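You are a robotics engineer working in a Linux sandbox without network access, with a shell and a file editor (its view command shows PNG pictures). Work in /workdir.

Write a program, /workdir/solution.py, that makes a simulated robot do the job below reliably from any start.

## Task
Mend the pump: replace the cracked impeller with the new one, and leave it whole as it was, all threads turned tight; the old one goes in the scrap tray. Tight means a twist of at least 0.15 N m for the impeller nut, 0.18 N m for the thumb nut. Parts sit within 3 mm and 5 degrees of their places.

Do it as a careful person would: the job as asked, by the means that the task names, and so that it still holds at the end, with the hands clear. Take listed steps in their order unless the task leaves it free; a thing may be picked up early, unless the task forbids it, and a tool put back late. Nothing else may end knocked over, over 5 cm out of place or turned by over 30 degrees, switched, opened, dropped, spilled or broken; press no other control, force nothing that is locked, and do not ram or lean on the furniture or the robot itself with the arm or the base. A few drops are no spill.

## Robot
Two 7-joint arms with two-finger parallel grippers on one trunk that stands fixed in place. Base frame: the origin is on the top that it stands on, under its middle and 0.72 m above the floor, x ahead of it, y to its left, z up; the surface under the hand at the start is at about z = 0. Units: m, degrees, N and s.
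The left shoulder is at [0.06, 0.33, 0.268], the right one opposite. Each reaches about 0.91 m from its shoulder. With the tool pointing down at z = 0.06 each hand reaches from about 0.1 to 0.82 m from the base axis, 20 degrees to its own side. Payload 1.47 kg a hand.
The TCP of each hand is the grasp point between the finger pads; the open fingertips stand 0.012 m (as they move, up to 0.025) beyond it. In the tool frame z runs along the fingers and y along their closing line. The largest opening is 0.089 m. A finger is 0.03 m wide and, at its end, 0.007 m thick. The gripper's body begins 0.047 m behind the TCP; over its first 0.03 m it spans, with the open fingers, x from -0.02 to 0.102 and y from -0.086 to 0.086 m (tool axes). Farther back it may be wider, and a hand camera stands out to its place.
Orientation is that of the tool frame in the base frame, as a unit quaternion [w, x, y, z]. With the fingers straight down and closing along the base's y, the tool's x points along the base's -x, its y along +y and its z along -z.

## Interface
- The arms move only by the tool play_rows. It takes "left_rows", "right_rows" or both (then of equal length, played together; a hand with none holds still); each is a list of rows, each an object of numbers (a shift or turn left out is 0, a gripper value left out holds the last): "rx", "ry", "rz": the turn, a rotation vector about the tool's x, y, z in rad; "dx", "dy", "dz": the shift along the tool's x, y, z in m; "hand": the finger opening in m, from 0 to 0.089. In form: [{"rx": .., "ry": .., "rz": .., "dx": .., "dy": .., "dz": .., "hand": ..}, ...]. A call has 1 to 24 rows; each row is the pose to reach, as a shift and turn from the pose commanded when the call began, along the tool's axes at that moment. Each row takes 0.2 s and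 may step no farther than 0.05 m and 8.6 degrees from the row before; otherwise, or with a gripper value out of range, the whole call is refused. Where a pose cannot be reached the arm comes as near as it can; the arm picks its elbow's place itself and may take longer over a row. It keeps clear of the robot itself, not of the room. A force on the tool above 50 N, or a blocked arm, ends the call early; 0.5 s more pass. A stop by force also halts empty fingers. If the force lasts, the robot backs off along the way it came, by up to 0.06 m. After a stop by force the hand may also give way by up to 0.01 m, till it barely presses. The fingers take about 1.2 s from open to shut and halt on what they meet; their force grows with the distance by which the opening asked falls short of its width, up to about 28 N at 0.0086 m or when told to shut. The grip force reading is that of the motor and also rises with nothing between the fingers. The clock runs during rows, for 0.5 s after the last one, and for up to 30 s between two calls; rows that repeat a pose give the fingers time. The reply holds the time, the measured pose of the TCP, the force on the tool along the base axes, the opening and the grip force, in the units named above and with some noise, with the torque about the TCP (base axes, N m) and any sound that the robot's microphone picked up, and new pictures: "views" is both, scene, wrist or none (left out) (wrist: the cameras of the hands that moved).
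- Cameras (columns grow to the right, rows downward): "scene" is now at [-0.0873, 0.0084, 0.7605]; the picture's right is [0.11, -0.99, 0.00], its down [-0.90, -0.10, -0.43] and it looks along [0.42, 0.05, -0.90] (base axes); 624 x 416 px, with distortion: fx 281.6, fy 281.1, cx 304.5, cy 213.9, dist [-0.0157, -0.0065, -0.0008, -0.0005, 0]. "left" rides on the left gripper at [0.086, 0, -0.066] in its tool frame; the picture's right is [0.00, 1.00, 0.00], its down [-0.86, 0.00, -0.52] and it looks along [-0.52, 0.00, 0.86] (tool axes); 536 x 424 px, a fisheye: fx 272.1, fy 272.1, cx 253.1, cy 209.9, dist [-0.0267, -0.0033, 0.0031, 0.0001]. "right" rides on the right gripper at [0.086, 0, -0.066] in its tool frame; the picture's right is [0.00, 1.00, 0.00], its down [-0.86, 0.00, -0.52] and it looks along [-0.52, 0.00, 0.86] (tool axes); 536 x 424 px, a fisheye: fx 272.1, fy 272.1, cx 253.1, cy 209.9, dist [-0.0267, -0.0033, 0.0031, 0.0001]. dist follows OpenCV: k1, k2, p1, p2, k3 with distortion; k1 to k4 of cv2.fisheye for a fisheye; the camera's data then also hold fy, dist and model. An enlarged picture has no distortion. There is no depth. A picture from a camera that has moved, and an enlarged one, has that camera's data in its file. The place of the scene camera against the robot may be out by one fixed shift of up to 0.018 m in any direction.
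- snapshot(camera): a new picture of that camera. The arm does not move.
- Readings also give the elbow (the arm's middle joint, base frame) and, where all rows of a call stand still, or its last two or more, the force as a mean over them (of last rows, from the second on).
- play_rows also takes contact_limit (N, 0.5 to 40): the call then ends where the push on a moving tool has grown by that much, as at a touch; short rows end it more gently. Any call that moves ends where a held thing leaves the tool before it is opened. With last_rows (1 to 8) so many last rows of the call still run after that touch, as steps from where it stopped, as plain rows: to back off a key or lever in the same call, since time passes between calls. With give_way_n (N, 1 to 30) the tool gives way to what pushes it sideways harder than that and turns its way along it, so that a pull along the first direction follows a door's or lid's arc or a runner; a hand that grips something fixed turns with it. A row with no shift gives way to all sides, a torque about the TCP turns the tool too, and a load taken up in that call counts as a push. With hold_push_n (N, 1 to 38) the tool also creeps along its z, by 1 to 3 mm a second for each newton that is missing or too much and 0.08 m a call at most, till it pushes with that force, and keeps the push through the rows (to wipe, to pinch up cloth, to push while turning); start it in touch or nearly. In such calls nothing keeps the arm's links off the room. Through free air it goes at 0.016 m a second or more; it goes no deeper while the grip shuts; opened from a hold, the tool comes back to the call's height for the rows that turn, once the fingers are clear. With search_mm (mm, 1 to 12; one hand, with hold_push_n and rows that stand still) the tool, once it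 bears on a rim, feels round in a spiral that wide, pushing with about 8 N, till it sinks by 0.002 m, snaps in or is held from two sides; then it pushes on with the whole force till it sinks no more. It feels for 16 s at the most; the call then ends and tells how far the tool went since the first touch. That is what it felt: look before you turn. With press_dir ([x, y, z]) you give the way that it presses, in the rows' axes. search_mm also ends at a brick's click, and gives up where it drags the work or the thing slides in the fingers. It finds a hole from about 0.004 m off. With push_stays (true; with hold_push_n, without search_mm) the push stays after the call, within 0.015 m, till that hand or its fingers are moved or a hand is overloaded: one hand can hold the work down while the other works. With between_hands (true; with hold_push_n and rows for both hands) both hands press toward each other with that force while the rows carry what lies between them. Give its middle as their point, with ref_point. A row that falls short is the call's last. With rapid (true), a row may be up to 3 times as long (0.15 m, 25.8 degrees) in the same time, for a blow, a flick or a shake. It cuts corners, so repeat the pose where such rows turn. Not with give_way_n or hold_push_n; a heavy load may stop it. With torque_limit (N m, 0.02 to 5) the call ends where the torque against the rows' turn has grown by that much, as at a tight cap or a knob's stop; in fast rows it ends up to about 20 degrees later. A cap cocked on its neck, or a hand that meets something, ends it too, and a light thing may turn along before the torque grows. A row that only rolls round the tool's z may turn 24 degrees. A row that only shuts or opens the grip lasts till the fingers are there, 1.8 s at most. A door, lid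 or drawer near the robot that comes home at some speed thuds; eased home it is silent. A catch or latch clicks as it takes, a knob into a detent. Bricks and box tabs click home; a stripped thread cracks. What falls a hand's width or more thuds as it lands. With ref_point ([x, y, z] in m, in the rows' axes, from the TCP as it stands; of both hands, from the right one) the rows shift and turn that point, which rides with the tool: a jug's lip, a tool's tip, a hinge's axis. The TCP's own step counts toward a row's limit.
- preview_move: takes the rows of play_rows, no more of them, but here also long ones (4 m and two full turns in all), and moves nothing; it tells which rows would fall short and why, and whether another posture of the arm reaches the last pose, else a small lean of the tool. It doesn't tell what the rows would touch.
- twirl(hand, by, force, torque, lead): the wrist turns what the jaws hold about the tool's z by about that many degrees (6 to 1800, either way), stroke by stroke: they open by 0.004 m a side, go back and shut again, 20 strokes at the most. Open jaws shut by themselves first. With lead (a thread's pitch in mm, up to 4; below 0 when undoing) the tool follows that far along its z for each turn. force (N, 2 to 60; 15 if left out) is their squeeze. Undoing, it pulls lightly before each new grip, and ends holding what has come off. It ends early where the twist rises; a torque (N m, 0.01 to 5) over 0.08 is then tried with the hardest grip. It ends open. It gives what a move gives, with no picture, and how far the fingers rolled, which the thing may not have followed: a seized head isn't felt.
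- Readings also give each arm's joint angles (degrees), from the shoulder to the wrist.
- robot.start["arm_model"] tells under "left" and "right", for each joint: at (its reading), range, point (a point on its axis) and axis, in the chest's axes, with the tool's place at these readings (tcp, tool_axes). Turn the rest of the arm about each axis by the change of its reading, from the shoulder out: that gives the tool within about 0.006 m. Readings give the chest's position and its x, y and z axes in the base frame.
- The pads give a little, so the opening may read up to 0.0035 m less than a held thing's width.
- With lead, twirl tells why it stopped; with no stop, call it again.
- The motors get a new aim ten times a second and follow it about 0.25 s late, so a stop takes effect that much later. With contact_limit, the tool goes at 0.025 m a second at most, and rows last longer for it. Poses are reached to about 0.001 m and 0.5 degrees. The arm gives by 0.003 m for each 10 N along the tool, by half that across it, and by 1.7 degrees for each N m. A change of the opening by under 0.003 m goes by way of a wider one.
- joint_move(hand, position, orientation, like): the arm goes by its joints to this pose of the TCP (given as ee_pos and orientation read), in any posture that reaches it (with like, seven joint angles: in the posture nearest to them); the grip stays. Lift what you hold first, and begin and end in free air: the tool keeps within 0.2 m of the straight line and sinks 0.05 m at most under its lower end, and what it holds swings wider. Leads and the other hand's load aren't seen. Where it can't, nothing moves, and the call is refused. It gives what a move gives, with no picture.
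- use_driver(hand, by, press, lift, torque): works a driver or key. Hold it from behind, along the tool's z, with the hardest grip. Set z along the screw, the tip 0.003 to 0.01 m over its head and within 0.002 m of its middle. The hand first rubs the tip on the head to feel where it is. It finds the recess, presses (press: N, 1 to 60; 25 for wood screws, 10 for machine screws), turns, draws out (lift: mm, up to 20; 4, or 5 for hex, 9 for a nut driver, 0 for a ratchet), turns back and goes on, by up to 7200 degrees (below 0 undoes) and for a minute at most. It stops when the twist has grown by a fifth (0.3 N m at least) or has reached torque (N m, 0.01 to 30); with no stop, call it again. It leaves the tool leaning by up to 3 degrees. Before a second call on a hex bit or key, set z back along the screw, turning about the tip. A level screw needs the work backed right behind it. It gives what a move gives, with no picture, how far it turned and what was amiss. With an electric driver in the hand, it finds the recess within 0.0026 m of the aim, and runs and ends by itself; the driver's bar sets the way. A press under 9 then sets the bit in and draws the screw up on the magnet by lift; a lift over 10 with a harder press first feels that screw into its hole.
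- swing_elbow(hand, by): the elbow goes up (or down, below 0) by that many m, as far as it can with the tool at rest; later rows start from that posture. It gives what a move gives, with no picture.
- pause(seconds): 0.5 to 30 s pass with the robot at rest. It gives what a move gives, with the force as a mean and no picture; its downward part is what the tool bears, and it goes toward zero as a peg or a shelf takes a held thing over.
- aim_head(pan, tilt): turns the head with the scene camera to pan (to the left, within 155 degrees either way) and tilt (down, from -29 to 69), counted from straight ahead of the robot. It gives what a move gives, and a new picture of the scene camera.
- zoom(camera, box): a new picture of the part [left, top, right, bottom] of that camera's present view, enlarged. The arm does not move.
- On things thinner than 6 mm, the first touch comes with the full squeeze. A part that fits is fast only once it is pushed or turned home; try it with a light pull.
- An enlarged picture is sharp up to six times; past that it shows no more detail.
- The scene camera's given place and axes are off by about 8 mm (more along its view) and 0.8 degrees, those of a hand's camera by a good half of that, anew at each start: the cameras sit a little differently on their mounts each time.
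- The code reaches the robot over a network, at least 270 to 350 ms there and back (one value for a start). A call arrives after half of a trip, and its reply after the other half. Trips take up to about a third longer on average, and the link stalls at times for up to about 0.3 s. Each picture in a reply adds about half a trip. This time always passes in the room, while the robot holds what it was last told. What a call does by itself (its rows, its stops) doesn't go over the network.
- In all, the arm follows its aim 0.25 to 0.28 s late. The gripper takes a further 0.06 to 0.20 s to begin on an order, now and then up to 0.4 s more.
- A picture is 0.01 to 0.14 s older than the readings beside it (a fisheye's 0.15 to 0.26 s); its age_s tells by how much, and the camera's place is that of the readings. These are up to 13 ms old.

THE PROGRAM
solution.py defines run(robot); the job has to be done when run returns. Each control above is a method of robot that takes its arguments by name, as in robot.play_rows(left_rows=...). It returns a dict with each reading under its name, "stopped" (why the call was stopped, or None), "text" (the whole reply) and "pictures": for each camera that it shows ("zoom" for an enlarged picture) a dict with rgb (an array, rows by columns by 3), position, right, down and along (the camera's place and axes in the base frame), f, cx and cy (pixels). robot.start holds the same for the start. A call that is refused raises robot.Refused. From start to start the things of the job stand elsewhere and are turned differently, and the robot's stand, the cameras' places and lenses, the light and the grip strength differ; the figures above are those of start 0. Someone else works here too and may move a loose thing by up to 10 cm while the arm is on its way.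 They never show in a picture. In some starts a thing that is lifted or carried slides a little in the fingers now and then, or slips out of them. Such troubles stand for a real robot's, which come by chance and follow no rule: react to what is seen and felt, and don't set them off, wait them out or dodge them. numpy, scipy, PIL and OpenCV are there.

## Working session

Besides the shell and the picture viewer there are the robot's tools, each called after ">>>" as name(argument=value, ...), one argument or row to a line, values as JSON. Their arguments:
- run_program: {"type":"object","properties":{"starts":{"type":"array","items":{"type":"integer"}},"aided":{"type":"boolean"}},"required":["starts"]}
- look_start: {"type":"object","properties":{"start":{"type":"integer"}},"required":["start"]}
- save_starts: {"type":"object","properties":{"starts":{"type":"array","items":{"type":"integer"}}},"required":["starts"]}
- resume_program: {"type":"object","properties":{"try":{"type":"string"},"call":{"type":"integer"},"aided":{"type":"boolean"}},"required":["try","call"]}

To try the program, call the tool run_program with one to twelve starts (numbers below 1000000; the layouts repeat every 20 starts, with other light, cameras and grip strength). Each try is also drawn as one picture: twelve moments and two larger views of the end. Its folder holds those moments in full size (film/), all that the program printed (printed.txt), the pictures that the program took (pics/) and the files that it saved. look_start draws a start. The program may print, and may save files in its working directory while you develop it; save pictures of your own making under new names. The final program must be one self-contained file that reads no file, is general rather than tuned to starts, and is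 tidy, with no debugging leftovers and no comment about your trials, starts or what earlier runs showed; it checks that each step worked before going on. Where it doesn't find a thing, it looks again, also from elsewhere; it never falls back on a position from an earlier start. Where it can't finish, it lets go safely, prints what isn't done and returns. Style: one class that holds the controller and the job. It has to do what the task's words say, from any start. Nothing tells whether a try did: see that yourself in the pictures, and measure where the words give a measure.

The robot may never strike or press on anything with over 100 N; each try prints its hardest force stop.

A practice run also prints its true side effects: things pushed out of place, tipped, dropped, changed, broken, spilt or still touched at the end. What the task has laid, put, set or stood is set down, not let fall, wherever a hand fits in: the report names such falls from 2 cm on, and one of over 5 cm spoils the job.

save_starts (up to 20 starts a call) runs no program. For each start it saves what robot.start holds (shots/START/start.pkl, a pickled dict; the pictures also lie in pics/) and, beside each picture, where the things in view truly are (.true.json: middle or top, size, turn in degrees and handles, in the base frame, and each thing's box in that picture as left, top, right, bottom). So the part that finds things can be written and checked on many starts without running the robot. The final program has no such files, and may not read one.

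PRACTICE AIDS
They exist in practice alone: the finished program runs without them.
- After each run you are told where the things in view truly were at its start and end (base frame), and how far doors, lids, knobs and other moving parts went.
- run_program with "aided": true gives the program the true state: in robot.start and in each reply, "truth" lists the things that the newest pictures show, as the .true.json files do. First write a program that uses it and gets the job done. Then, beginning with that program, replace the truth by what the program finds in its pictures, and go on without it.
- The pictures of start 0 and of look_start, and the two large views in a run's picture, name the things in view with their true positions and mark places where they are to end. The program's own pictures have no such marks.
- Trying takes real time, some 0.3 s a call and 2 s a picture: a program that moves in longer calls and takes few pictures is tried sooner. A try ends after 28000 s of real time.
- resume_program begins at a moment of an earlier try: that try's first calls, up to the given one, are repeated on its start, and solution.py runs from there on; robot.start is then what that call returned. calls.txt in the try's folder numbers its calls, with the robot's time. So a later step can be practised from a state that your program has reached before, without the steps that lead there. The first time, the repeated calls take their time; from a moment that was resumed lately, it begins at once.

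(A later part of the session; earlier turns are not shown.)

>>> run_program(
  starts=[800,801,802,803,804,805,806,807,808,809,810,811],
)

```text
start 800: the program ran to its end; ended at 881 s after 348 calls; force stops 0; side effects: none; picture: runs/036_start800/film.png
truly, at the start (base frame, m): new impeller middle [0.121, -0.054, 0.015], turned 145.0 degrees; impeller guard middle [0.17, 0.113, 0.117], turned -135.0 degrees; impeller nut middle [0.17, 0.113, 0.12], turned -135.0 degrees; thumb nut middle [0.214, 0.158, 0.149], turned -135.0 degrees; thumb nut middle [0.125, 0.069, 0.149], turned -135.0 degrees; cracked impeller middle [0.168, 0.111, 0.095], turned -135.0 degrees; pump scrap top [0.449, 0.371, 0.004], turned -135.0 degrees; leaflet middle [0.497, 0.053, 0.133], turned -139.0 degrees; scrap tray middle [0.449, 0.371, 0.015], turned -135.0 degrees
truly, at the end (base frame, m): new impeller middle [0.168, 0.112, 0.095], turned -134.0 degrees; impeller guard middle [0.17, 0.113, 0.116], turned -135.0 degrees; impeller nut middle [0.17, 0.113, 0.12], turned 83.0 degrees; thumb nut middle [0.214, 0.158, 0.149], turned 86.0 degrees; thumb nut middle [0.125, 0.069, 0.149], turned 88.0 degrees; cracked impeller middle [0.458, 0.368, 0.019], turned 6.0 degrees; pump scrap top [0.449, 0.371, 0.004], turned -135.0 degrees
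Done: find the pump
Done: measure the pump
Done: find the new impeller
Done: take off the near thumb nut
Done: take off the far thumb nut
Done: take off the guard
Done: take off the impeller nut
Done: see how the shaft is turned
Done: put the cracked impeller in the scrap tray
Done: fit the new impeller
Done: fit the impeller nut
Done: fit the guard
Done: fit the near thumb nut
Done: fit the far thumb nut
Done: bring the hands clear
The pump is mended.

start 801: the program ran to its end; ended at 935 s after 382 calls; force stops 0; side effects: none; picture: runs/036_start801/film.png
truly, at the start (base frame, m): new impeller middle [0.204, -0.136, 0.015], turned -175.0 degrees; impeller guard middle [0.17, 0.113, 0.117], turned -135.0 degrees; impeller nut middle [0.17, 0.113, 0.12], turned -135.0 degrees; thumb nut middle [0.214, 0.158, 0.149], turned -135.0 degrees; thumb nut middle [0.125, 0.069, 0.149], turned -135.0 degrees; cracked impeller middle [0.168, 0.111, 0.095], turned -135.0 degrees; pump scrap top [0.449, 0.371, 0.004], turned -135.0 degrees; leaflet middle [0.559, 0.14, 0.133], turned -145.0 degrees; scrap tray middle [0.449, 0.371, 0.015], turned -135.0 degrees
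truly, at the end (base frame, m): new impeller middle [0.168, 0.111, 0.095], turned -137.0 degrees; impeller guard middle [0.169, 0.113, 0.116], turned -135.0 degrees; impeller nut middle [0.17, 0.113, 0.12], turned -95.0 degrees; thumb nut middle [0.214, 0.158, 0.149], turned 94.0 degrees; thumb nut middle [0.125, 0.069, 0.149], turned 88.0 degrees; cracked impeller middle [0.459, 0.373, 0.019], turned 6.0 degrees; pump scrap top [0.449, 0.371, 0.004], turned -135.0 degrees
Done: find the pump
Done: measure the pump
Done: find the new impeller
Done: take off the near thumb nut
Done: take off the far thumb nut
Done: take off the guard
Done: take off the impeller nut
Done: see how the shaft is turned
Done: put the cracked impeller in the scrap tray
Done: fit the new impeller
Trouble in 'fit the impeller nut': the impeller nut is no longer between the fingers
Done: fit the impeller nut
Done: fit the guard
Done: fit the near thumb nut
Done: fit the far thumb nut
Done: bring the hands clear
The pump is mended.

start 802: the program ran to its end; ended at 859 s after 345 calls; force stops 0; side effects: none; picture: runs/036_start802/film.png
truly, at the start (base frame, m): new impeller middle [0.246, -0.156, 0.015], turned 35.0 degrees; impeller guard middle [0.24, 0.113, 0.117], turned -135.0 degrees; impeller nut middle [0.24, 0.113, 0.12], turned -135.0 degrees; thumb nut middle [0.285, 0.158, 0.149], turned -135.0 degrees; thumb nut middle [0.196, 0.069, 0.149], turned -135.0 degrees; cracked impeller middle [0.239, 0.111, 0.095], turned -135.0 degrees; pump scrap top [0.52, 0.371, 0.004], turned -135.0 degrees; leaflet middle [0.659, 0.143, 0.133], turned -133.0 degrees; scrap tray middle [0.52, 0.371, 0.015], turned -135.0 degrees
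truly, at the end (base frame, m): new impeller middle [0.24, 0.115, 0.095], turned 103.0 degrees; impeller guard middle [0.24, 0.113, 0.116], turned -135.0 degrees; impeller nut middle [0.24, 0.113, 0.12], turned -90.0 degrees; thumb nut middle [0.285, 0.158, 0.149], turned 82.0 degrees; thumb nut middle [0.196, 0.069, 0.149], turned 86.0 degrees; cracked impeller middle [0.52, 0.369, 0.019], turned 5.0 degrees; pump scrap top [0.52, 0.371, 0.004], turned -135.0 degrees
Done: find the pump
Done: measure the pump
Done: find the new impeller
Done: take off the near thumb nut
Done: take off the far thumb nut
Done: take off the guard
Done: take off the impeller nut
Done: see how the shaft is turned
Done: put the cracked impeller in the scrap tray
Done: fit the new impeller
Done: fit the impeller nut
Done: fit the guard
Done: fit the near thumb nut
Done: fit the far thumb nut
Done: bring the hands clear
The pump is mended.

start 803: the program ran to its end; ended at 876 s after 347 calls; force stops 0; side effects: none; picture: runs/036_start803/film.png
truly, at the start (base frame, m): new impeller middle [0.245, -0.116, 0.015], turned -5.0 degrees; impeller guard middle [0.276, 0.148, 0.117], turned -135.0 degrees; impeller nut middle [0.276, 0.148, 0.12], turned -135.0 degrees; thumb nut middle [0.32, 0.193, 0.149], turned -135.0 degrees; thumb nut middle [0.231, 0.104, 0.149], turned -135.0 degrees; cracked impeller middle [0.274, 0.147, 0.095], turned -135.0 degrees; pump scrap top [0.555, 0.407, 0.004], turned -135.0 degrees; scrap tray middle [0.555, 0.407, 0.015], turned -135.0 degrees; leaflet middle [0.64, 0.053, 0.133], turned -118.0 degrees
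truly, at the end (base frame, m): new impeller middle [0.279, 0.148, 0.095], turned -14.0 degrees; impeller guard middle [0.275, 0.149, 0.116], turned -135.0 degrees; impeller nut middle [0.276, 0.148, 0.12], turned 85.0 degrees; thumb nut middle [0.32, 0.193, 0.149], turned 87.0 degrees; thumb nut middle [0.231, 0.104, 0.149], turned 74.0 degrees; cracked impeller middle [0.553, 0.412, 0.019], turned -170.0 degrees; pump scrap top [0.555, 0.407, 0.004], turned -135.0 degrees
Done: find the pump
Done: measure the pump
Done: find the new impeller
Done: take off the near thumb nut
Done: take off the far thumb nut
Done: take off the guard
Done: take off the impeller nut
Done: see how the shaft is turned
Done: put the cracked impeller in the scrap tray
Done: fit the new impeller
Done: fit the impeller nut
Done: fit the guard
Done: fit the near thumb nut
Done: fit the far thumb nut
Done: bring the hands clear
The pump is mended.

start 804: the program ran to its end; ended at 868 s after 353 calls; force stops 0; side effects: none; picture: runs/036_start804/film.png
truly, at the start (base frame, m): new impeller middle [0.19, -0.071, 0.015], turned -165.0 degrees; impeller guard middle [0.24, 0.184, 0.117], turned -135.0 degrees; impeller nut middle [0.24, 0.184, 0.12], turned -135.0 degrees; thumb nut middle [0.285, 0.228, 0.149], turned -135.0 degrees; thumb nut middle [0.196, 0.139, 0.149], turned -135.0 degrees; cracked impeller middle [0.239, 0.182, 0.095], turned -135.0 degrees; pump scrap top [0.52, 0.442, 0.004], turned -135.0 degrees; leaflet middle [0.591, 0.145, 0.133], turned -137.0 degrees; scrap tray middle [0.52, 0.442, 0.015], turned -135.0 degrees
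truly, at the end (base frame, m): new impeller middle [0.238, 0.182, 0.095], turned -135.0 degrees; impeller guard middle [0.24, 0.184, 0.116], turned -135.0 degrees; impeller nut middle [0.24, 0.184, 0.12], turned 102.0 degrees; thumb nut middle [0.285, 0.228, 0.149], turned -145.0 degrees; thumb nut middle [0.196, 0.139, 0.149], turned 53.0 degrees; cracked impeller middle [0.518, 0.446, 0.019], turned -166.0 degrees; pump scrap top [0.52, 0.442, 0.004], turned -135.0 degrees
Done: find the pump
Done: measure the pump
Done: find the new impeller
Done: take off the near thumb nut
Done: take off the far thumb nut
Done: take off the guard
Done: take off the impeller nut
Done: see how the shaft is turned
Done: put the cracked impeller in the scrap tray
Done: fit the new impeller
Done: fit the impeller nut
Done: fit the guard
Done: fit the near thumb nut
Done: fit the far thumb nut
Done: bring the hands clear
The pump is mended.

start 805: the program ran to its end; ended at 868 s after 353 calls; force stops 0; side effects: none; picture: runs/036_start805/film.png
truly, at the start (base frame, m): new impeller middle [0.195, -0.09, 0.015], turned 141.0 degrees; impeller guard middle [0.24, 0.113, 0.117], turned -135.0 degrees; impeller nut middle [0.24, 0.113, 0.12], turned -135.0 degrees; thumb nut middle [0.285, 0.158, 0.149], turned -135.0 degrees; thumb nut middle [0.196, 0.069, 0.149], turned -135.0 degrees; cracked impeller middle [0.239, 0.111, 0.095], turned -135.0 degrees; pump scrap top [0.52, 0.371, 0.004], turned -135.0 degrees; leaflet middle [0.636, 0.131, 0.133], turned -152.0 degrees; scrap tray middle [0.52, 0.371, 0.015], turned -135.0 degrees
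truly, at the end (base frame, m): new impeller middle [0.24, 0.115, 0.095], turned 105.0 degrees; impeller guard middle [0.24, 0.114, 0.116], turned -135.0 degrees; impeller nut middle [0.24, 0.113, 0.12], turned 115.0 degrees; thumb nut middle [0.285, 0.158, 0.149], turned 103.0 degrees; thumb nut middle [0.196, 0.069, 0.149], turned -109.0 degrees; cracked impeller middle [0.519, 0.377, 0.019], turned 6.0 degrees; pump scrap top [0.52, 0.371, 0.004], turned -135.0 degrees
Done: find the pump
Done: measure the pump
Done: find the new impeller
Done: take off the near thumb nut
Done: take off the far thumb nut
Done: take off the guard
Done: take off the impeller nut
Done: see how the shaft is turned
Done: put the cracked impeller in the scrap tray
Done: fit the new impeller
Done: fit the impeller nut
Done: fit the guard
Done: fit the near thumb nut
Done: fit the far thumb nut
Done: bring the hands clear
The pump is mended.

start 806: the program ran to its end; ended at 948 s after 381 calls; force stops 0; side effects: none; picture: runs/036_start806/film.png
truly, at the start (base frame, m): new impeller middle [0.069, 0.087, 0.015], turned -98.0 degrees; impeller guard middle [0.24, 0.113, 0.117], turned -135.0 degrees; impeller nut middle [0.24, 0.113, 0.12], turned -135.0 degrees; thumb nut middle [0.285, 0.158, 0.149], turned -135.0 degrees; thumb nut middle [0.196, 0.069, 0.149], turned -135.0 degrees; cracked impeller middle [0.239, 0.111, 0.095], turned -135.0 degrees; pump scrap top [0.52, 0.371, 0.004], turned -135.0 degrees; leaflet middle [0.674, 0.162, 0.133], turned -128.0 degrees; scrap tray middle [0.52, 0.371, 0.015], turned -135.0 degrees
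truly, at the end (base frame, m): new impeller middle [0.239, 0.111, 0.095], turned -135.0 degrees; impeller guard middle [0.241, 0.113, 0.116], turned -135.0 degrees; impeller nut middle [0.24, 0.113, 0.12], turned 92.0 degrees; thumb nut middle [0.285, 0.158, 0.149], turned 93.0 degrees; thumb nut middle [0.196, 0.069, 0.149], turned 78.0 degrees; cracked impeller middle [0.532, 0.364, 0.019], turned 4.0 degrees; pump scrap top [0.52, 0.371, 0.004], turned -135.0 degrees
Done: find the pump
Done: measure the pump
Done: find the new impeller
Done: take off the near thumb nut
Done: take off the far thumb nut
Done: take off the guard
Done: take off the impeller nut
Done: see how the shaft is turned
Done: put the cracked impeller in the scrap tray
Trouble in 'fit the new impeller': the fingers did not close on the new impeller
Done: fit the new impeller
Done: fit the impeller nut
Done: fit the guard
Done: fit the near thumb nut
Done: fit the far thumb nut
Done: bring the hands clear
The pump is mended.

start 807: the program ran to its end; ended at 873 s after 356 calls; force stops 0; side effects: none; picture: runs/036_start807/film.png
truly, at the start (base frame, m): new impeller middle [0.22, -0.13, 0.015], turned -46.0 degrees; impeller guard middle [0.205, 0.148, 0.117], turned -135.0 degrees; impeller nut middle [0.205, 0.148, 0.12], turned -135.0 degrees; thumb nut middle [0.25, 0.193, 0.149], turned -135.0 degrees; thumb nut middle [0.161, 0.104, 0.149], turned -135.0 degrees; cracked impeller middle [0.203, 0.147, 0.095], turned -135.0 degrees; pump scrap top [0.484, 0.407, 0.004], turned -135.0 degrees; scrap tray middle [0.484, 0.407, 0.015], turned -135.0 degrees; leaflet middle [0.564, 0.222, 0.133], turned -133.0 degrees
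truly, at the end (base frame, m): new impeller middle [0.207, 0.148, 0.095], turned -15.0 degrees; impeller guard middle [0.205, 0.149, 0.116], turned -135.0 degrees; impeller nut middle [0.205, 0.148, 0.12], turned 82.0 degrees; thumb nut middle [0.25, 0.193, 0.149], turned -53.0 degrees; thumb nut middle [0.161, 0.104, 0.149], turned 84.0 degrees; cracked impeller middle [0.498, 0.405, 0.019], turned 0.0 degrees; pump scrap top [0.484, 0.407, 0.004], turned -135.0 degrees
Done: find the pump
Done: measure the pump
Done: find the new impeller
Done: take off the near thumb nut
Done: take off the far thumb nut
Done: take off the guard
Done: take off the impeller nut
Done: see how the shaft is turned
Done: put the cracked impeller in the scrap tray
Done: fit the new impeller
Done: fit the impeller nut
Done: fit the guard
Done: fit the near thumb nut
Done: fit the far thumb nut
Done: bring the hands clear
The pump is mended.

start 808: the program ran to its end; ended at 2194 s after 981 calls; force stops 0; side effects: none; picture: runs/036_start808/film.png
truly, at the start (base frame, m): new impeller middle [0.174, -0.038, 0.015], turned 56.0 degrees; impeller guard middle [0.205, 0.148, 0.117], turned -135.0 degrees; impeller nut middle [0.205, 0.148, 0.12], turned -135.0 degrees; thumb nut middle [0.25, 0.193, 0.149], turned -135.0 degrees; thumb nut middle [0.161, 0.104, 0.149], turned -135.0 degrees; cracked impeller middle [0.203, 0.147, 0.095], turned -135.0 degrees; pump scrap top [0.484, 0.407, 0.004], turned -135.0 degrees; leaflet middle [0.553, 0.152, 0.133], turned -135.0 degrees
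truly, at the end (base frame, m): new impeller middle [0.208, 0.148, 0.095], turned -15.0 degrees; impeller guard middle [0.205, 0.15, 0.117], turned -135.0 degrees; impeller nut middle [0.205, 0.148, 0.12], turned 96.0 degrees; thumb nut middle [0.339, -0.089, 0.01], turned 62.0 degrees; thumb nut middle [0.248, -0.434, 0.01], turned -44.0 degrees; cracked impeller middle [0.49, 0.403, 0.019], turned 10.0 degrees; pump scrap top [0.484, 0.407, 0.004], turned -135.0 degrees
Done: find the pump
Done: measure the pump
Done: find the new impeller
Done: take off the near thumb nut
Done: take off the far thumb nut
Done: take off the guard
Done: take off the impeller nut
Done: see how the shaft is turned
Done: put the cracked impeller in the scrap tray
Done: fit the new impeller
Done: fit the impeller nut
Done: fit the guard
Trouble in 'fit the near thumb nut': the near thumb nut is no longer between the fingers
Trouble in 'fit the near thumb nut': the near thumb nut is not found
Trouble in 'fit the near thumb nut': the near thumb nut is not found
Trouble in 'fit the near thumb nut': the near thumb nut is not found
Trouble in 'fit the near thumb nut': the near thumb nut is not found
Trouble in 'fit the near thumb nut': the near thumb nut is not found
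Trouble in 'fit the near thumb nut': the near thumb nut is not found
Trouble in 'fit the near thumb nut': the near thumb nut is not found
Trouble in 'fit the near thumb nut': the near thumb nut is not found
Trouble in 'fit the near thumb nut': the near thumb nut is not found
Trouble in 'fit the near thumb nut': the near thumb nut is not found
Trouble in 'fit the near thumb nut': the near thumb nut is not found
Done: bring the hands clear
Not done: fit the near thumb nut; fit the far thumb nut

start 809: the program ran to its end; ended at 848 s after 337 calls; force stops 0; side effects: none; picture: runs/036_start809/film.png
truly, at the start (base frame, m): new impeller middle [0.107, 0.09, 0.015], turned -131.0 degrees; impeller guard middle [0.24, 0.184, 0.117], turned -135.0 degrees; impeller nut middle [0.24, 0.184, 0.12], turned -135.0 degrees; thumb nut middle [0.285, 0.228, 0.149], turned -135.0 degrees; thumb nut middle [0.196, 0.139, 0.149], turned -135.0 degrees; cracked impeller middle [0.239, 0.182, 0.095], turned -135.0 degrees; pump scrap top [0.52, 0.442, 0.004], turned -135.0 degrees; leaflet middle [0.553, 0.093, 0.133], turned -134.0 degrees; scrap tray middle [0.52, 0.442, 0.015], turned -135.0 degrees
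truly, at the end (base frame, m): new impeller middle [0.239, 0.182, 0.095], turned -136.0 degrees; impeller guard middle [0.241, 0.184, 0.116], turned -135.0 degrees; impeller nut middle [0.24, 0.184, 0.12], turned 98.0 degrees; thumb nut middle [0.285, 0.228, 0.149], turned 97.0 degrees; thumb nut middle [0.196, 0.139, 0.149], turned 83.0 degrees; cracked impeller middle [0.517, 0.443, 0.019], turned -166.0 degrees; pump scrap top [0.52, 0.442, 0.004], turned -135.0 degrees
Done: find the pump
Done: measure the pump
Done: find the new impeller
Done: take off the near thumb nut
Done: take off the far thumb nut
Done: take off the guard
Done: take off the impeller nut
Done: see how the shaft is turned
Done: put the cracked impeller in the scrap tray
Done: fit the new impeller
Done: fit the impeller nut
Done: fit the guard
Done: fit the near thumb nut
Done: fit the far thumb nut
Done: bring the hands clear
The pump is mended.

start 810: the program ran to its end; ended at 871 s after 350 calls; force stops 0; side effects: none; picture: runs/036_start810/film.png
truly, at the start (base frame, m): new impeller middle [0.214, -0.056, 0.015], turned -42.0 degrees; impeller guard middle [0.24, 0.2, 0.117], turned -90.0 degrees; impeller nut middle [0.24, 0.2, 0.12], turned -90.0 degrees; thumb nut middle [0.24, 0.263, 0.149], turned -90.0 degrees; thumb nut middle [0.24, 0.137, 0.149], turned -90.0 degrees; cracked impeller middle [0.24, 0.197, 0.095], turned -90.0 degrees; pump scrap top [0.255, 0.58, 0.004], turned -90.0 degrees; leaflet middle [0.502, 0.398, 0.133], turned -78.0 degrees
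truly, at the end (base frame, m): new impeller middle [0.24, 0.197, 0.095], turned -90.0 degrees; impeller guard middle [0.241, 0.2, 0.116], turned -90.0 degrees; impeller nut middle [0.24, 0.2, 0.12], turned 121.0 degrees; thumb nut middle [0.24, 0.263, 0.149], turned 126.0 degrees; thumb nut middle [0.24, 0.137, 0.149], turned -133.0 degrees; cracked impeller middle [0.256, 0.576, 0.019], turned 51.0 degrees; pump scrap top [0.255, 0.58, 0.004], turned -90.0 degrees
Done: find the pump
Done: measure the pump
Done: find the new impeller
Done: take off the near thumb nut
Done: take off the far thumb nut
Done: take off the guard
Done: take off the impeller nut
Done: see how the shaft is turned
Done: put the cracked impeller in the scrap tray
Done: fit the new impeller
Done: fit the impeller nut
Done: fit the guard
Done: fit the near thumb nut
Done: fit the far thumb nut
Done: bring the hands clear
The pump is mended.

start 811: the program ran to its end; ended at 853 s after 337 calls; force stops 0; side effects: none; picture: runs/036_start811/film.png
truly, at the start (base frame, m): new impeller middle [0.211, -0.122, 0.015], turned 101.0 degrees; impeller guard middle [0.24, 0.113, 0.117], turned -135.0 degrees; impeller nut middle [0.24, 0.113, 0.12], turned -135.0 degrees; thumb nut middle [0.285, 0.158, 0.149], turned -135.0 degrees; thumb nut middle [0.196, 0.069, 0.149], turned -135.0 degrees; cracked impeller middle [0.239, 0.111, 0.095], turned -135.0 degrees; pump scrap top [0.52, 0.371, 0.004], turned -135.0 degrees; scrap tray middle [0.52, 0.371, 0.015], turned -135.0 degrees; leaflet middle [0.604, 0.15, 0.133], turned -142.0 degrees
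truly, at the end (base frame, m): new impeller middle [0.24, 0.116, 0.095], turned 106.0 degrees; impeller guard middle [0.241, 0.113, 0.116], turned -135.0 degrees; impeller nut middle [0.24, 0.113, 0.12], turned 89.0 degrees; thumb nut middle [0.285, 0.158, 0.149], turned -99.0 degrees; thumb nut middle [0.196, 0.069, 0.149], turned 95.0 degrees; cracked impeller middle [0.523, 0.372, 0.019], turned 5.0 degrees; pump scrap top [0.52, 0.371, 0.004], turned -135.0 degrees
Done: find the pump
Done: measure the pump
Done: find the new impeller
Done: take off the near thumb nut
Done: take off the far thumb nut
Done: take off the guard
Done: take off the impeller nut
Done: see how the shaft is turned
Done: put the cracked impeller in the scrap tray
Done: fit the new impeller
Done: fit the impeller nut
Done: fit the guard
Done: fit the near thumb nut
Done: fit the far thumb nut
Done: bring the hands clear
The pump is mended.
```

```bash
cd /workdir; cp solution.py solution_v12.py; sed -n 536,865p src/d_class.py; ls runs/036_start808/pics | wc -l
```

```text
    # Pictures

    def view_of(self, picture, camera):
        """A picture with its camera's place, corrected for how the camera really sits on its mount."""
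        mount = self.mounts.get(camera, np.zeros(6))
        axes = np.column_stack([picture["right"], picture["down"], picture["along"]])
        return {"fy": picture["f"], **picture, "camera": camera, "axes": axes @ turned(mount[3:]),
                "position": picture["position"] + axes @ mount[:3] / 1000}

    def wide_view(self, reply, camera):
        """A whole picture, with its tones counted from the bench's and with the arms that may block it."""
        view = self.view_of(reply["pictures"][camera], camera)
        tone = tones(view)
        near = (np.abs(GRID[..., :2] - [0.2, 0]) < [0.2, 0.24]).all(-1)
        pixels = project(view, GRID[self.bare if self.bare.any() else near][::7])
        # The gripper's grey body fills the foot of a hand's picture.
        above_body = (pixels[:, 1] < view["cy"] + 0.45 * view["fy"]) | (camera == "scene")
        bench = sample(tone, pixels)
        bench = bench[above_body & (bench[:, 0] > 3.8)]
        view["tone"] = tone - (np.median(bench, 0) if len(bench) > 40 else np.float32([4.8, 0, 0]))
        view["arms"] = [([*base, z], 0.085) for base in BASES.values() for z in (0, 0.06, 0.12)]
        view["arms"] += [(ball, 0.13) for hand, base in BASES.items()
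                         for ball in np.linspace([*base, SHOULDER_Z], self.reading[hand + "_elbow"], 4)]
        return view

    @staticmethod
    def unblocked(view, points):
        rays = points - view["position"]
        rays = rays / np.linalg.norm(rays, axis=-1, keepdims=True)
        balls = np.array([ball for ball, _ in view["arms"]]) - view["position"]
        radii = np.array([radius for _, radius in view["arms"]])
        return (rays @ balls.T < np.sqrt(np.maximum((balls**2).sum(1) - radii**2, 0))).all(-1)

    def note_bench(self, view):
        """Mark the cells where the picture shows the bare bench; rim and leaflet stay as the head has seen them."""
        mask = coloured(cv2.GaussianBlur(view["tone"], (0, 0), 1), "bench").astype(np.uint8)
        seen = sample(cv2.morphologyEx(mask, cv2.MORPH_OPEN, disc(2)), project(view, GRID)) > 0
        if view["camera"] != "scene":
            steep = np.linalg.norm(GRID - view["position"], axis=-1) < 1.8 * view["position"][2]
            seen &= steep & (self.fixed == 0)
        self.bare |= seen & self.unblocked(view, GRID)
        return view

    def head_views(self):
        self.raise_arms()
        for pan in (-50, 50, 0):
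            yield self.wide_view(self.command("aim_head", pan=pan, tilt=62), "scene")

    def hand_view(self):
        return self.note_bench(self.wide_view(self.command("snapshot", camera=self.hand), self.hand))

    def views_from_above(self, place):
        hand = self.hand
        for turn in (-120, 0, 120):
            self.use(hand)
            if self.travel_over([*place, 0.42, self.wrist_yaw(place) + turn]):
                yield self.hand_view()

    def close_picture(self, middle, radius):
        """An enlarged picture from the hand's camera of what lies round a point."""
        axes = self.tool_axes()
        right, down, along = CAMERA_AXES @ axes.T
        lens = self.robot.start["pictures"][self.hand]
        view = self.view_of({**lens, "position": self.tcp + axes @ CAMERA_PLACE,
                             "right": right, "down": down, "along": along}, self.hand)
        corners = project(view, middle + radius * np.vstack([view["axes"].T, -view["axes"].T]))
        size = np.array(lens["rgb"].shape[1::-1])
        half = np.clip(np.ptp(corners, axis=0).max() / 2, 30, size[1] / 2)
        centre = np.clip((corners.max(0) + corners.min(0)) / 2, half, size - half)
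        box = np.rint([*(centre - half), *(centre + half)]).astype(int).tolist()
        return self.command("zoom", camera=self.hand, box=box)["pictures"]["zoom"]

    def trace(self, part, guess, reach, sweep=0):
        """Look closely for an upright part. Gives the picture, the pixel of its top and its fitted pose, or None."""
        top = np.array([0, 0, part.face])
        picture = self.close_picture(guess[:3] + 0.8 * top, part.extent + reach + 0.004)
        view = self.view_of(picture, self.hand)
        pose, share = fit_outline(view, part.shape, guess, reach, sweep)
        sink, rise, lean = (part.sink, 0.007, 8) if self.hand in self.mounts else (0.025, 0.025, 12)
        if share < part.match or not -sink < pose[2] - guess[2] < rise or np.hypot(*pose[4:]) > lean:
            return None
        pose[:2] = placed(pose, np.array([0, 0, part.height / 2]))[:2]
        return picture, project(view, pose[:3] + top), pose

    def locate(self, part, guess, reach, sweep=0):
        """The pose (x, y, z, turn) of a part that stands upright at the guess's height, or None."""
        traced = self.trace(part, guess, reach, sweep)
        if traced is None:
            return None
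        picture, pixel, pose = traced
        place = on_plane(self.view_of(picture, self.hand), pixel, guess[2] + part.face)
        return np.array([*place[:2], guess[2], pose[3]])

    def seen_in_place(self, part, shift, turn):
        """The part's pose, if the hand's camera shows it within that shift and turn of its place on the pump."""
        for _ in range(3):
            pose = self.locate(part, part.seat, 0.006, max(turn, 15))
            if (pose is not None and apart(pose, part.seat) < shift
                    and abs(wrap(pose[3] - part.seat[3], part.period)) <= turn):
                return pose
            self.travel_over([*self.aim, self.yaw - np.copysign(25, self.yaw - self.wrist_yaw(self.aim))])
        raise RuntimeError(f"the {part.name} is not seen in its place on the pump")

    # Finding things

    def set_pump(self, studs):
        """Work out where each part belongs from the places of the near and the far stud."""
        for part in self.things[:-1]:
            part.seat[[0, 1, 3]] = *studs.mean(0), heading_of(studs[1] - studs[0])
        for nut, stud in zip(self.thumb_nuts, studs):
            nut.seat[:2] = stud
        for part in self.things:
            if part.where == "pump":
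                part.pose = part.seat.copy()

    def survey(self):
        self.views = [self.note_bench(view) for view in self.head_views()]
        sights = [studs for studs in map(pump_in, self.views) if studs is not None]
        for hand in BASES:
            if not sights:
                self.use(hand)
                sights = [studs for studs in map(pump_in, self.views_from_above(self.ready_pose()[:2]))
                          if studs is not None]
        if not sights:
            raise RuntimeError("no pump is seen")
        studs = sights[-1]
        self.helper, self.worker = sorted(BASES, key=lambda hand: apart(studs.mean(0), BASES[hand]))
        self.set_pump(studs[np.argsort(apart(studs, BASES[self.worker]))])
        self.map_room()

    def calibrate(self):
        """From views of the thumb nuts from all sides, find the studs and how the hand's camera really sits."""
        self.use(self.worker)
        middle, line = self.guard.seat[:2].copy(), self.wrist_yaw(self.guard.seat, self.guard.seat[3], 180)
        studs = np.array([nut.seat[:2] for nut in self.thumb_nuts])
        sights = []
        for shift, z, turn in ((0, 0.32, 0), (0, 0.22, 90), (0.03, 0.21, 45), (-0.03, 0.21, -45), (0, 0.22, -90)):
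            place = studs.mean(0) + shift * unit(line)
            self.map_obstacles()
            yaw, room = self.roomiest_yaw(place, z, line + turn + np.array([0, 15, 30]) * np.sign(turn))
            if room < 0.01:
                continue
            self.travel([*place, z, yaw])
            for k, nut in enumerate(self.thumb_nuts):
                reach = 0.016 if any(sight[0] == k for sight in sights) else 0.04
                traced = self.trace(nut, np.array([*studs[k], *nut.seat[2:]]), reach)
                if traced:
                    sights.append((k, *traced[:2]))
                    studs[k] = on_plane(self.view_of(traced[0], self.hand), traced[1], STUD_NUT_TOP)[:2]

        def misses(unknown):
            self.mounts[self.hand] = unknown[:6]
            return np.concatenate([on_plane(self.view_of(picture, self.hand), pixel, STUD_NUT_TOP)[:2] * 1000
                                   - unknown[6:].reshape(2, 2)[k] for k, picture, pixel in sights])

        def costs(unknown):
            stretch = apart(unknown[6:8], unknown[8:]) - 2000 * STUD_OFFSET
            return np.r_[2 * np.arcsinh(misses(unknown) / 0.3), stretch / 0.1, unknown[:3] / 5, unknown[3:6] / 0.5]

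        if len(sights) < 6:
            raise RuntimeError("the thumb nuts are not seen clearly")
        unknown = least_squares(costs, np.r_[np.zeros(6), studs.ravel() * 1000]).x
        studs = unknown[6:].reshape(2, 2) / 1000
        if np.percentile(np.abs(misses(unknown)), 80) > 0.6:
            del self.mounts[self.hand]
            raise RuntimeError("the views of the thumb nuts disagree")
        self.set_pump(studs)
        self.bare[:] = False
        for view in self.views:
            view["position"] = view["position"] + [*(studs.mean(0) - middle), 0]
            self.note_bench(view)
        self.map_room()
        self.views = [*self.views_from_above(studs.mean(0)), *self.views]
        self.map_obstacles()
        for thing in (self.new, self.tray):
            seen = [patch for view in self.views for patch in self.candidates(view, thing)
                    if thing is self.tray or three_bladed(patch)]
            if seen:
                thing.where, thing.pose = "bench", np.array([*seen[0].place[:2], 0, 0])
        self.map_room()
        for view in self.views:
            self.note_bench(view)

    def lookalikes(self, thing):
        """The poses and radii of the things at rest that are much of this one's colour."""
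        alike = self.thumb_nuts + [self.old] * (self.old.where != "pump")
        found = [(other.pose, other.radius + 0.001) for other in alike
                 if thing in alike and other is not thing and other.where in AT_REST]
        shaft_collar = self.guard.seat, 0.016
        return found + [shaft_collar] * (thing in self.thumb_nuts and self.guard.where != "pump")

    def candidates(self, view, thing):
        """Patches of the picture that may be the thing, on the bench or on the pump; the likeliest come first."""
        lookalikes = self.lookalikes(thing)
        view = blanked(view, lookalikes)
        heights = self.heights if thing is self.new else self.fixed
        level, tallest = (0.025, np.inf) if thing is self.tray else (0.6 * thing.height, 0.2)
        found = [patch for patch in patches(view, thing.colour, level, thing.patch)
                 if patch.on_bench > 0.35 and heights[cells(*patch.place[:2])] < tallest]
        if thing is not self.tray and thing.pose is not None:
            found += [patch for z, holder in ((0.11, self.guard.seat), (0.02, self.tray.pose)) if holder is not None
                      for patch in patches(view, thing.colour, z, thing.patch) if apart(patch.place, holder) < 0.12]
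        found = [patch for patch in found if self.unblocked(view, patch.place) and all(
            apart(on_plane(view, patch.pixel, pose[2] + 0.012), pose) > radius + 0.003 for pose, radius in lookalikes)]
        return sorted(found, key=lambda patch: (
            thing is self.new and not three_bladed(patch),
            -patch.on_bench if thing.pose is None else apart(patch.place, thing.pose)))

    def search_views(self):
        """Ever more pictures to look for a thing in: from where the hand is, from the head, then from all over."""
        if self.hand not in self.raised:
            hand, place = self.hand, self.aim[:2]
            yield self.hand_view()
            self.use(hand)
            yield from self.views_from_above(place)
        if not self.held:
            yield from list(self.head_views())[::-1]
            for hand, heading in itertools.product((self.worker, self.helper), (50, 80, 10, -40)):
                self.use(hand)
                yield from self.views_from_above(self.base + 0.36 * unit(-heading * np.sign(self.base[1])))

    def hands_for(self, place, first, slack=0.0):
        """Work with each arm in turn that reaches the place, with empty fingers out of its camera's way."""
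        for hand in [self.hand] if self.held else sorted(BASES, key=lambda other: other != first):
            if REACH[0] - slack < apart(place, BASES[hand]) < REACH[1]:
                self.use(hand)
                if not self.held and self.gap < WIDE - 0.005:
                    self.move(grip=WIDE)
                yield hand

    def tray_pose(self):
        seen = self.candidates(self.hand_view(), self.tray)
        return np.array([*seen[0].place[:2], 0, 0]) if seen else None

    def hover(self, thing, hand):
        """Bring a hand, this one if it can, over the thing so that it could go down to it."""
        for _ in self.hands_for(thing.pose, hand):
            round_about = self.wrist_yaw(thing.pose) + np.arange(-WRIST_RANGE, WRIST_RANGE + 1, 10)
            choices = [(yaws, 0) for yaws in (round_about, *np.array_split(round_about, 5))]
            if thing.grips:
                choices.insert(0, (thing.pose[3] + np.arange(0, 360, thing.grips), 0.015))
            if thing is self.guard:
                # Gripped as it was taken off, it goes back the same way round.
                choices.insert(0, ([thing.pose[3] - 180 * np.rint(thing.turn / 180)], 0.01))
            for yaws, least_room in choices:
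                self.map_obstacles(thing)
                yaw, room = self.roomiest_yaw(thing.pose, thing.depth, yaws)
                # A hand with a load stands back, so that its camera sees past that.
                place = thing.pose[:2] - (0.035 if self.held else 0) * unit(yaw)
                if room > least_room and self.travel_over([*place, thing.depth + 0.06, yaw]):
                    return True
        return False

    def approach(self, thing, hand):
        """Stop over a thing and take its pose closely. Tells whether it stands upright about where it was."""
        for _ in range(3):
            if thing.where != "bench" or not self.hover(thing, hand):
                break
            pose = self.tray_pose() if thing is self.tray else self.locate(thing, thing.pose, 0.025, thing.period // 2)
            if pose is None:
                break
            change, thing.pose = pose - thing.pose, pose
            if np.linalg.norm(change[:2]) < 0.012 and abs(wrap(change[3], thing.grips or 1)) < 12:
                return True
        if thing.where == "bench":
            thing.where = "unsure"
        return False

    def inspect(self, thing, place):
        """From views on all sides of the place, find how a thing lies: its foot's middle and its axes, or None."""
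        for _ in self.hands_for(place, self.worker, slack=0.05):
            looks, seen = 0, []
            for turn in (-140, -70, 0, 70, 140)[::1 if self.yaw < self.wrist_yaw(place) else -1]:
                yaw = self.wrist_yaw(place) + turn
                viewpoint = [*(place[:2] + 0.025 * unit(yaw)), place[2] + 0.07 + thing.extent, yaw]
                if not self.travel_over(viewpoint, leeway=0.06):
                    continue
                looks, view = looks + 1, self.hand_view()
                misses = [(apart(on_plane(view, patch.pixel, place[2]), place), patch)
                          for patch in self.candidates(view, thing)]
                miss, patch = min(misses, key=lambda pair: pair[0], default=(1, None))
                seen += [patch] * int(miss < 0.08)
                if len(seen) > 1:
                    place = meeting_point([patch.view for patch in seen], [patch.pixel for patch in seen])
                    if not -0.02 < place[2] < 0.22:
                        return None
            if len(seen) > 1:
                foot, axes, score = fit_solid(seen, thing.shape, [self.floor_at(place), PUMP_TOP, thing.seat[2]],
                                              0.005 if self.hand in self.mounts else 0.025)
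                return (foot, axes) if score > 0.62 else None
            if looks > 2:
                break
        return None

    def floor_at(self, place):
        in_tray = self.tray.where == "bench" and apart(place, self.tray.pose) < 0.05
        return TRAY_FLOOR * in_tray

    def find(self, thing):
        """Search for a thing that is not where it was: its foot's middle and its axes."""
        tried = []
        for patch in (patch for view in self.search_views() for patch in self.candidates(view, thing)):
            if thing is self.tray:
                return patch.place, np.eye(3)
            if all(np.linalg.norm(patch.place - place) > 0.025 for place in tried):
                tried.append(patch.place)
                lie = self.inspect(thing, patch.place)
                if lie:
                    return lie
        raise RuntimeError(f"the {thing.name} is not found")

    def visit(self, thing, hand=None):
        """Find a thing wherever it is by now, have it stand upright on the bench, and stop over it."""
        for _ in range(5):
            if self.approach(thing, hand or self.worker):
                return
            foot, axes = self.find(thing)
            turn = 0 if thing.pose is None else thing.pose[3]
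            turn += wrap(heading_of(axes[:, 0]) - turn, thing.period)
            thing.pose = np.array([*foot[:2], self.floor_at(foot), turn])
            thing.where = "bench" if thing is self.tray or (axes[2, 2] > 0.9 and foot[2] < 0.02) else "unsure"
            if self.approach(thing, hand or self.worker):
                return
            if thing is not self.tray:
                self.rescue(thing, foot, axes)
        raise RuntimeError(f"the {thing.name} does not stand where a hand can get at it")

    # Handling parts

    def grasp(self, part):
658
```

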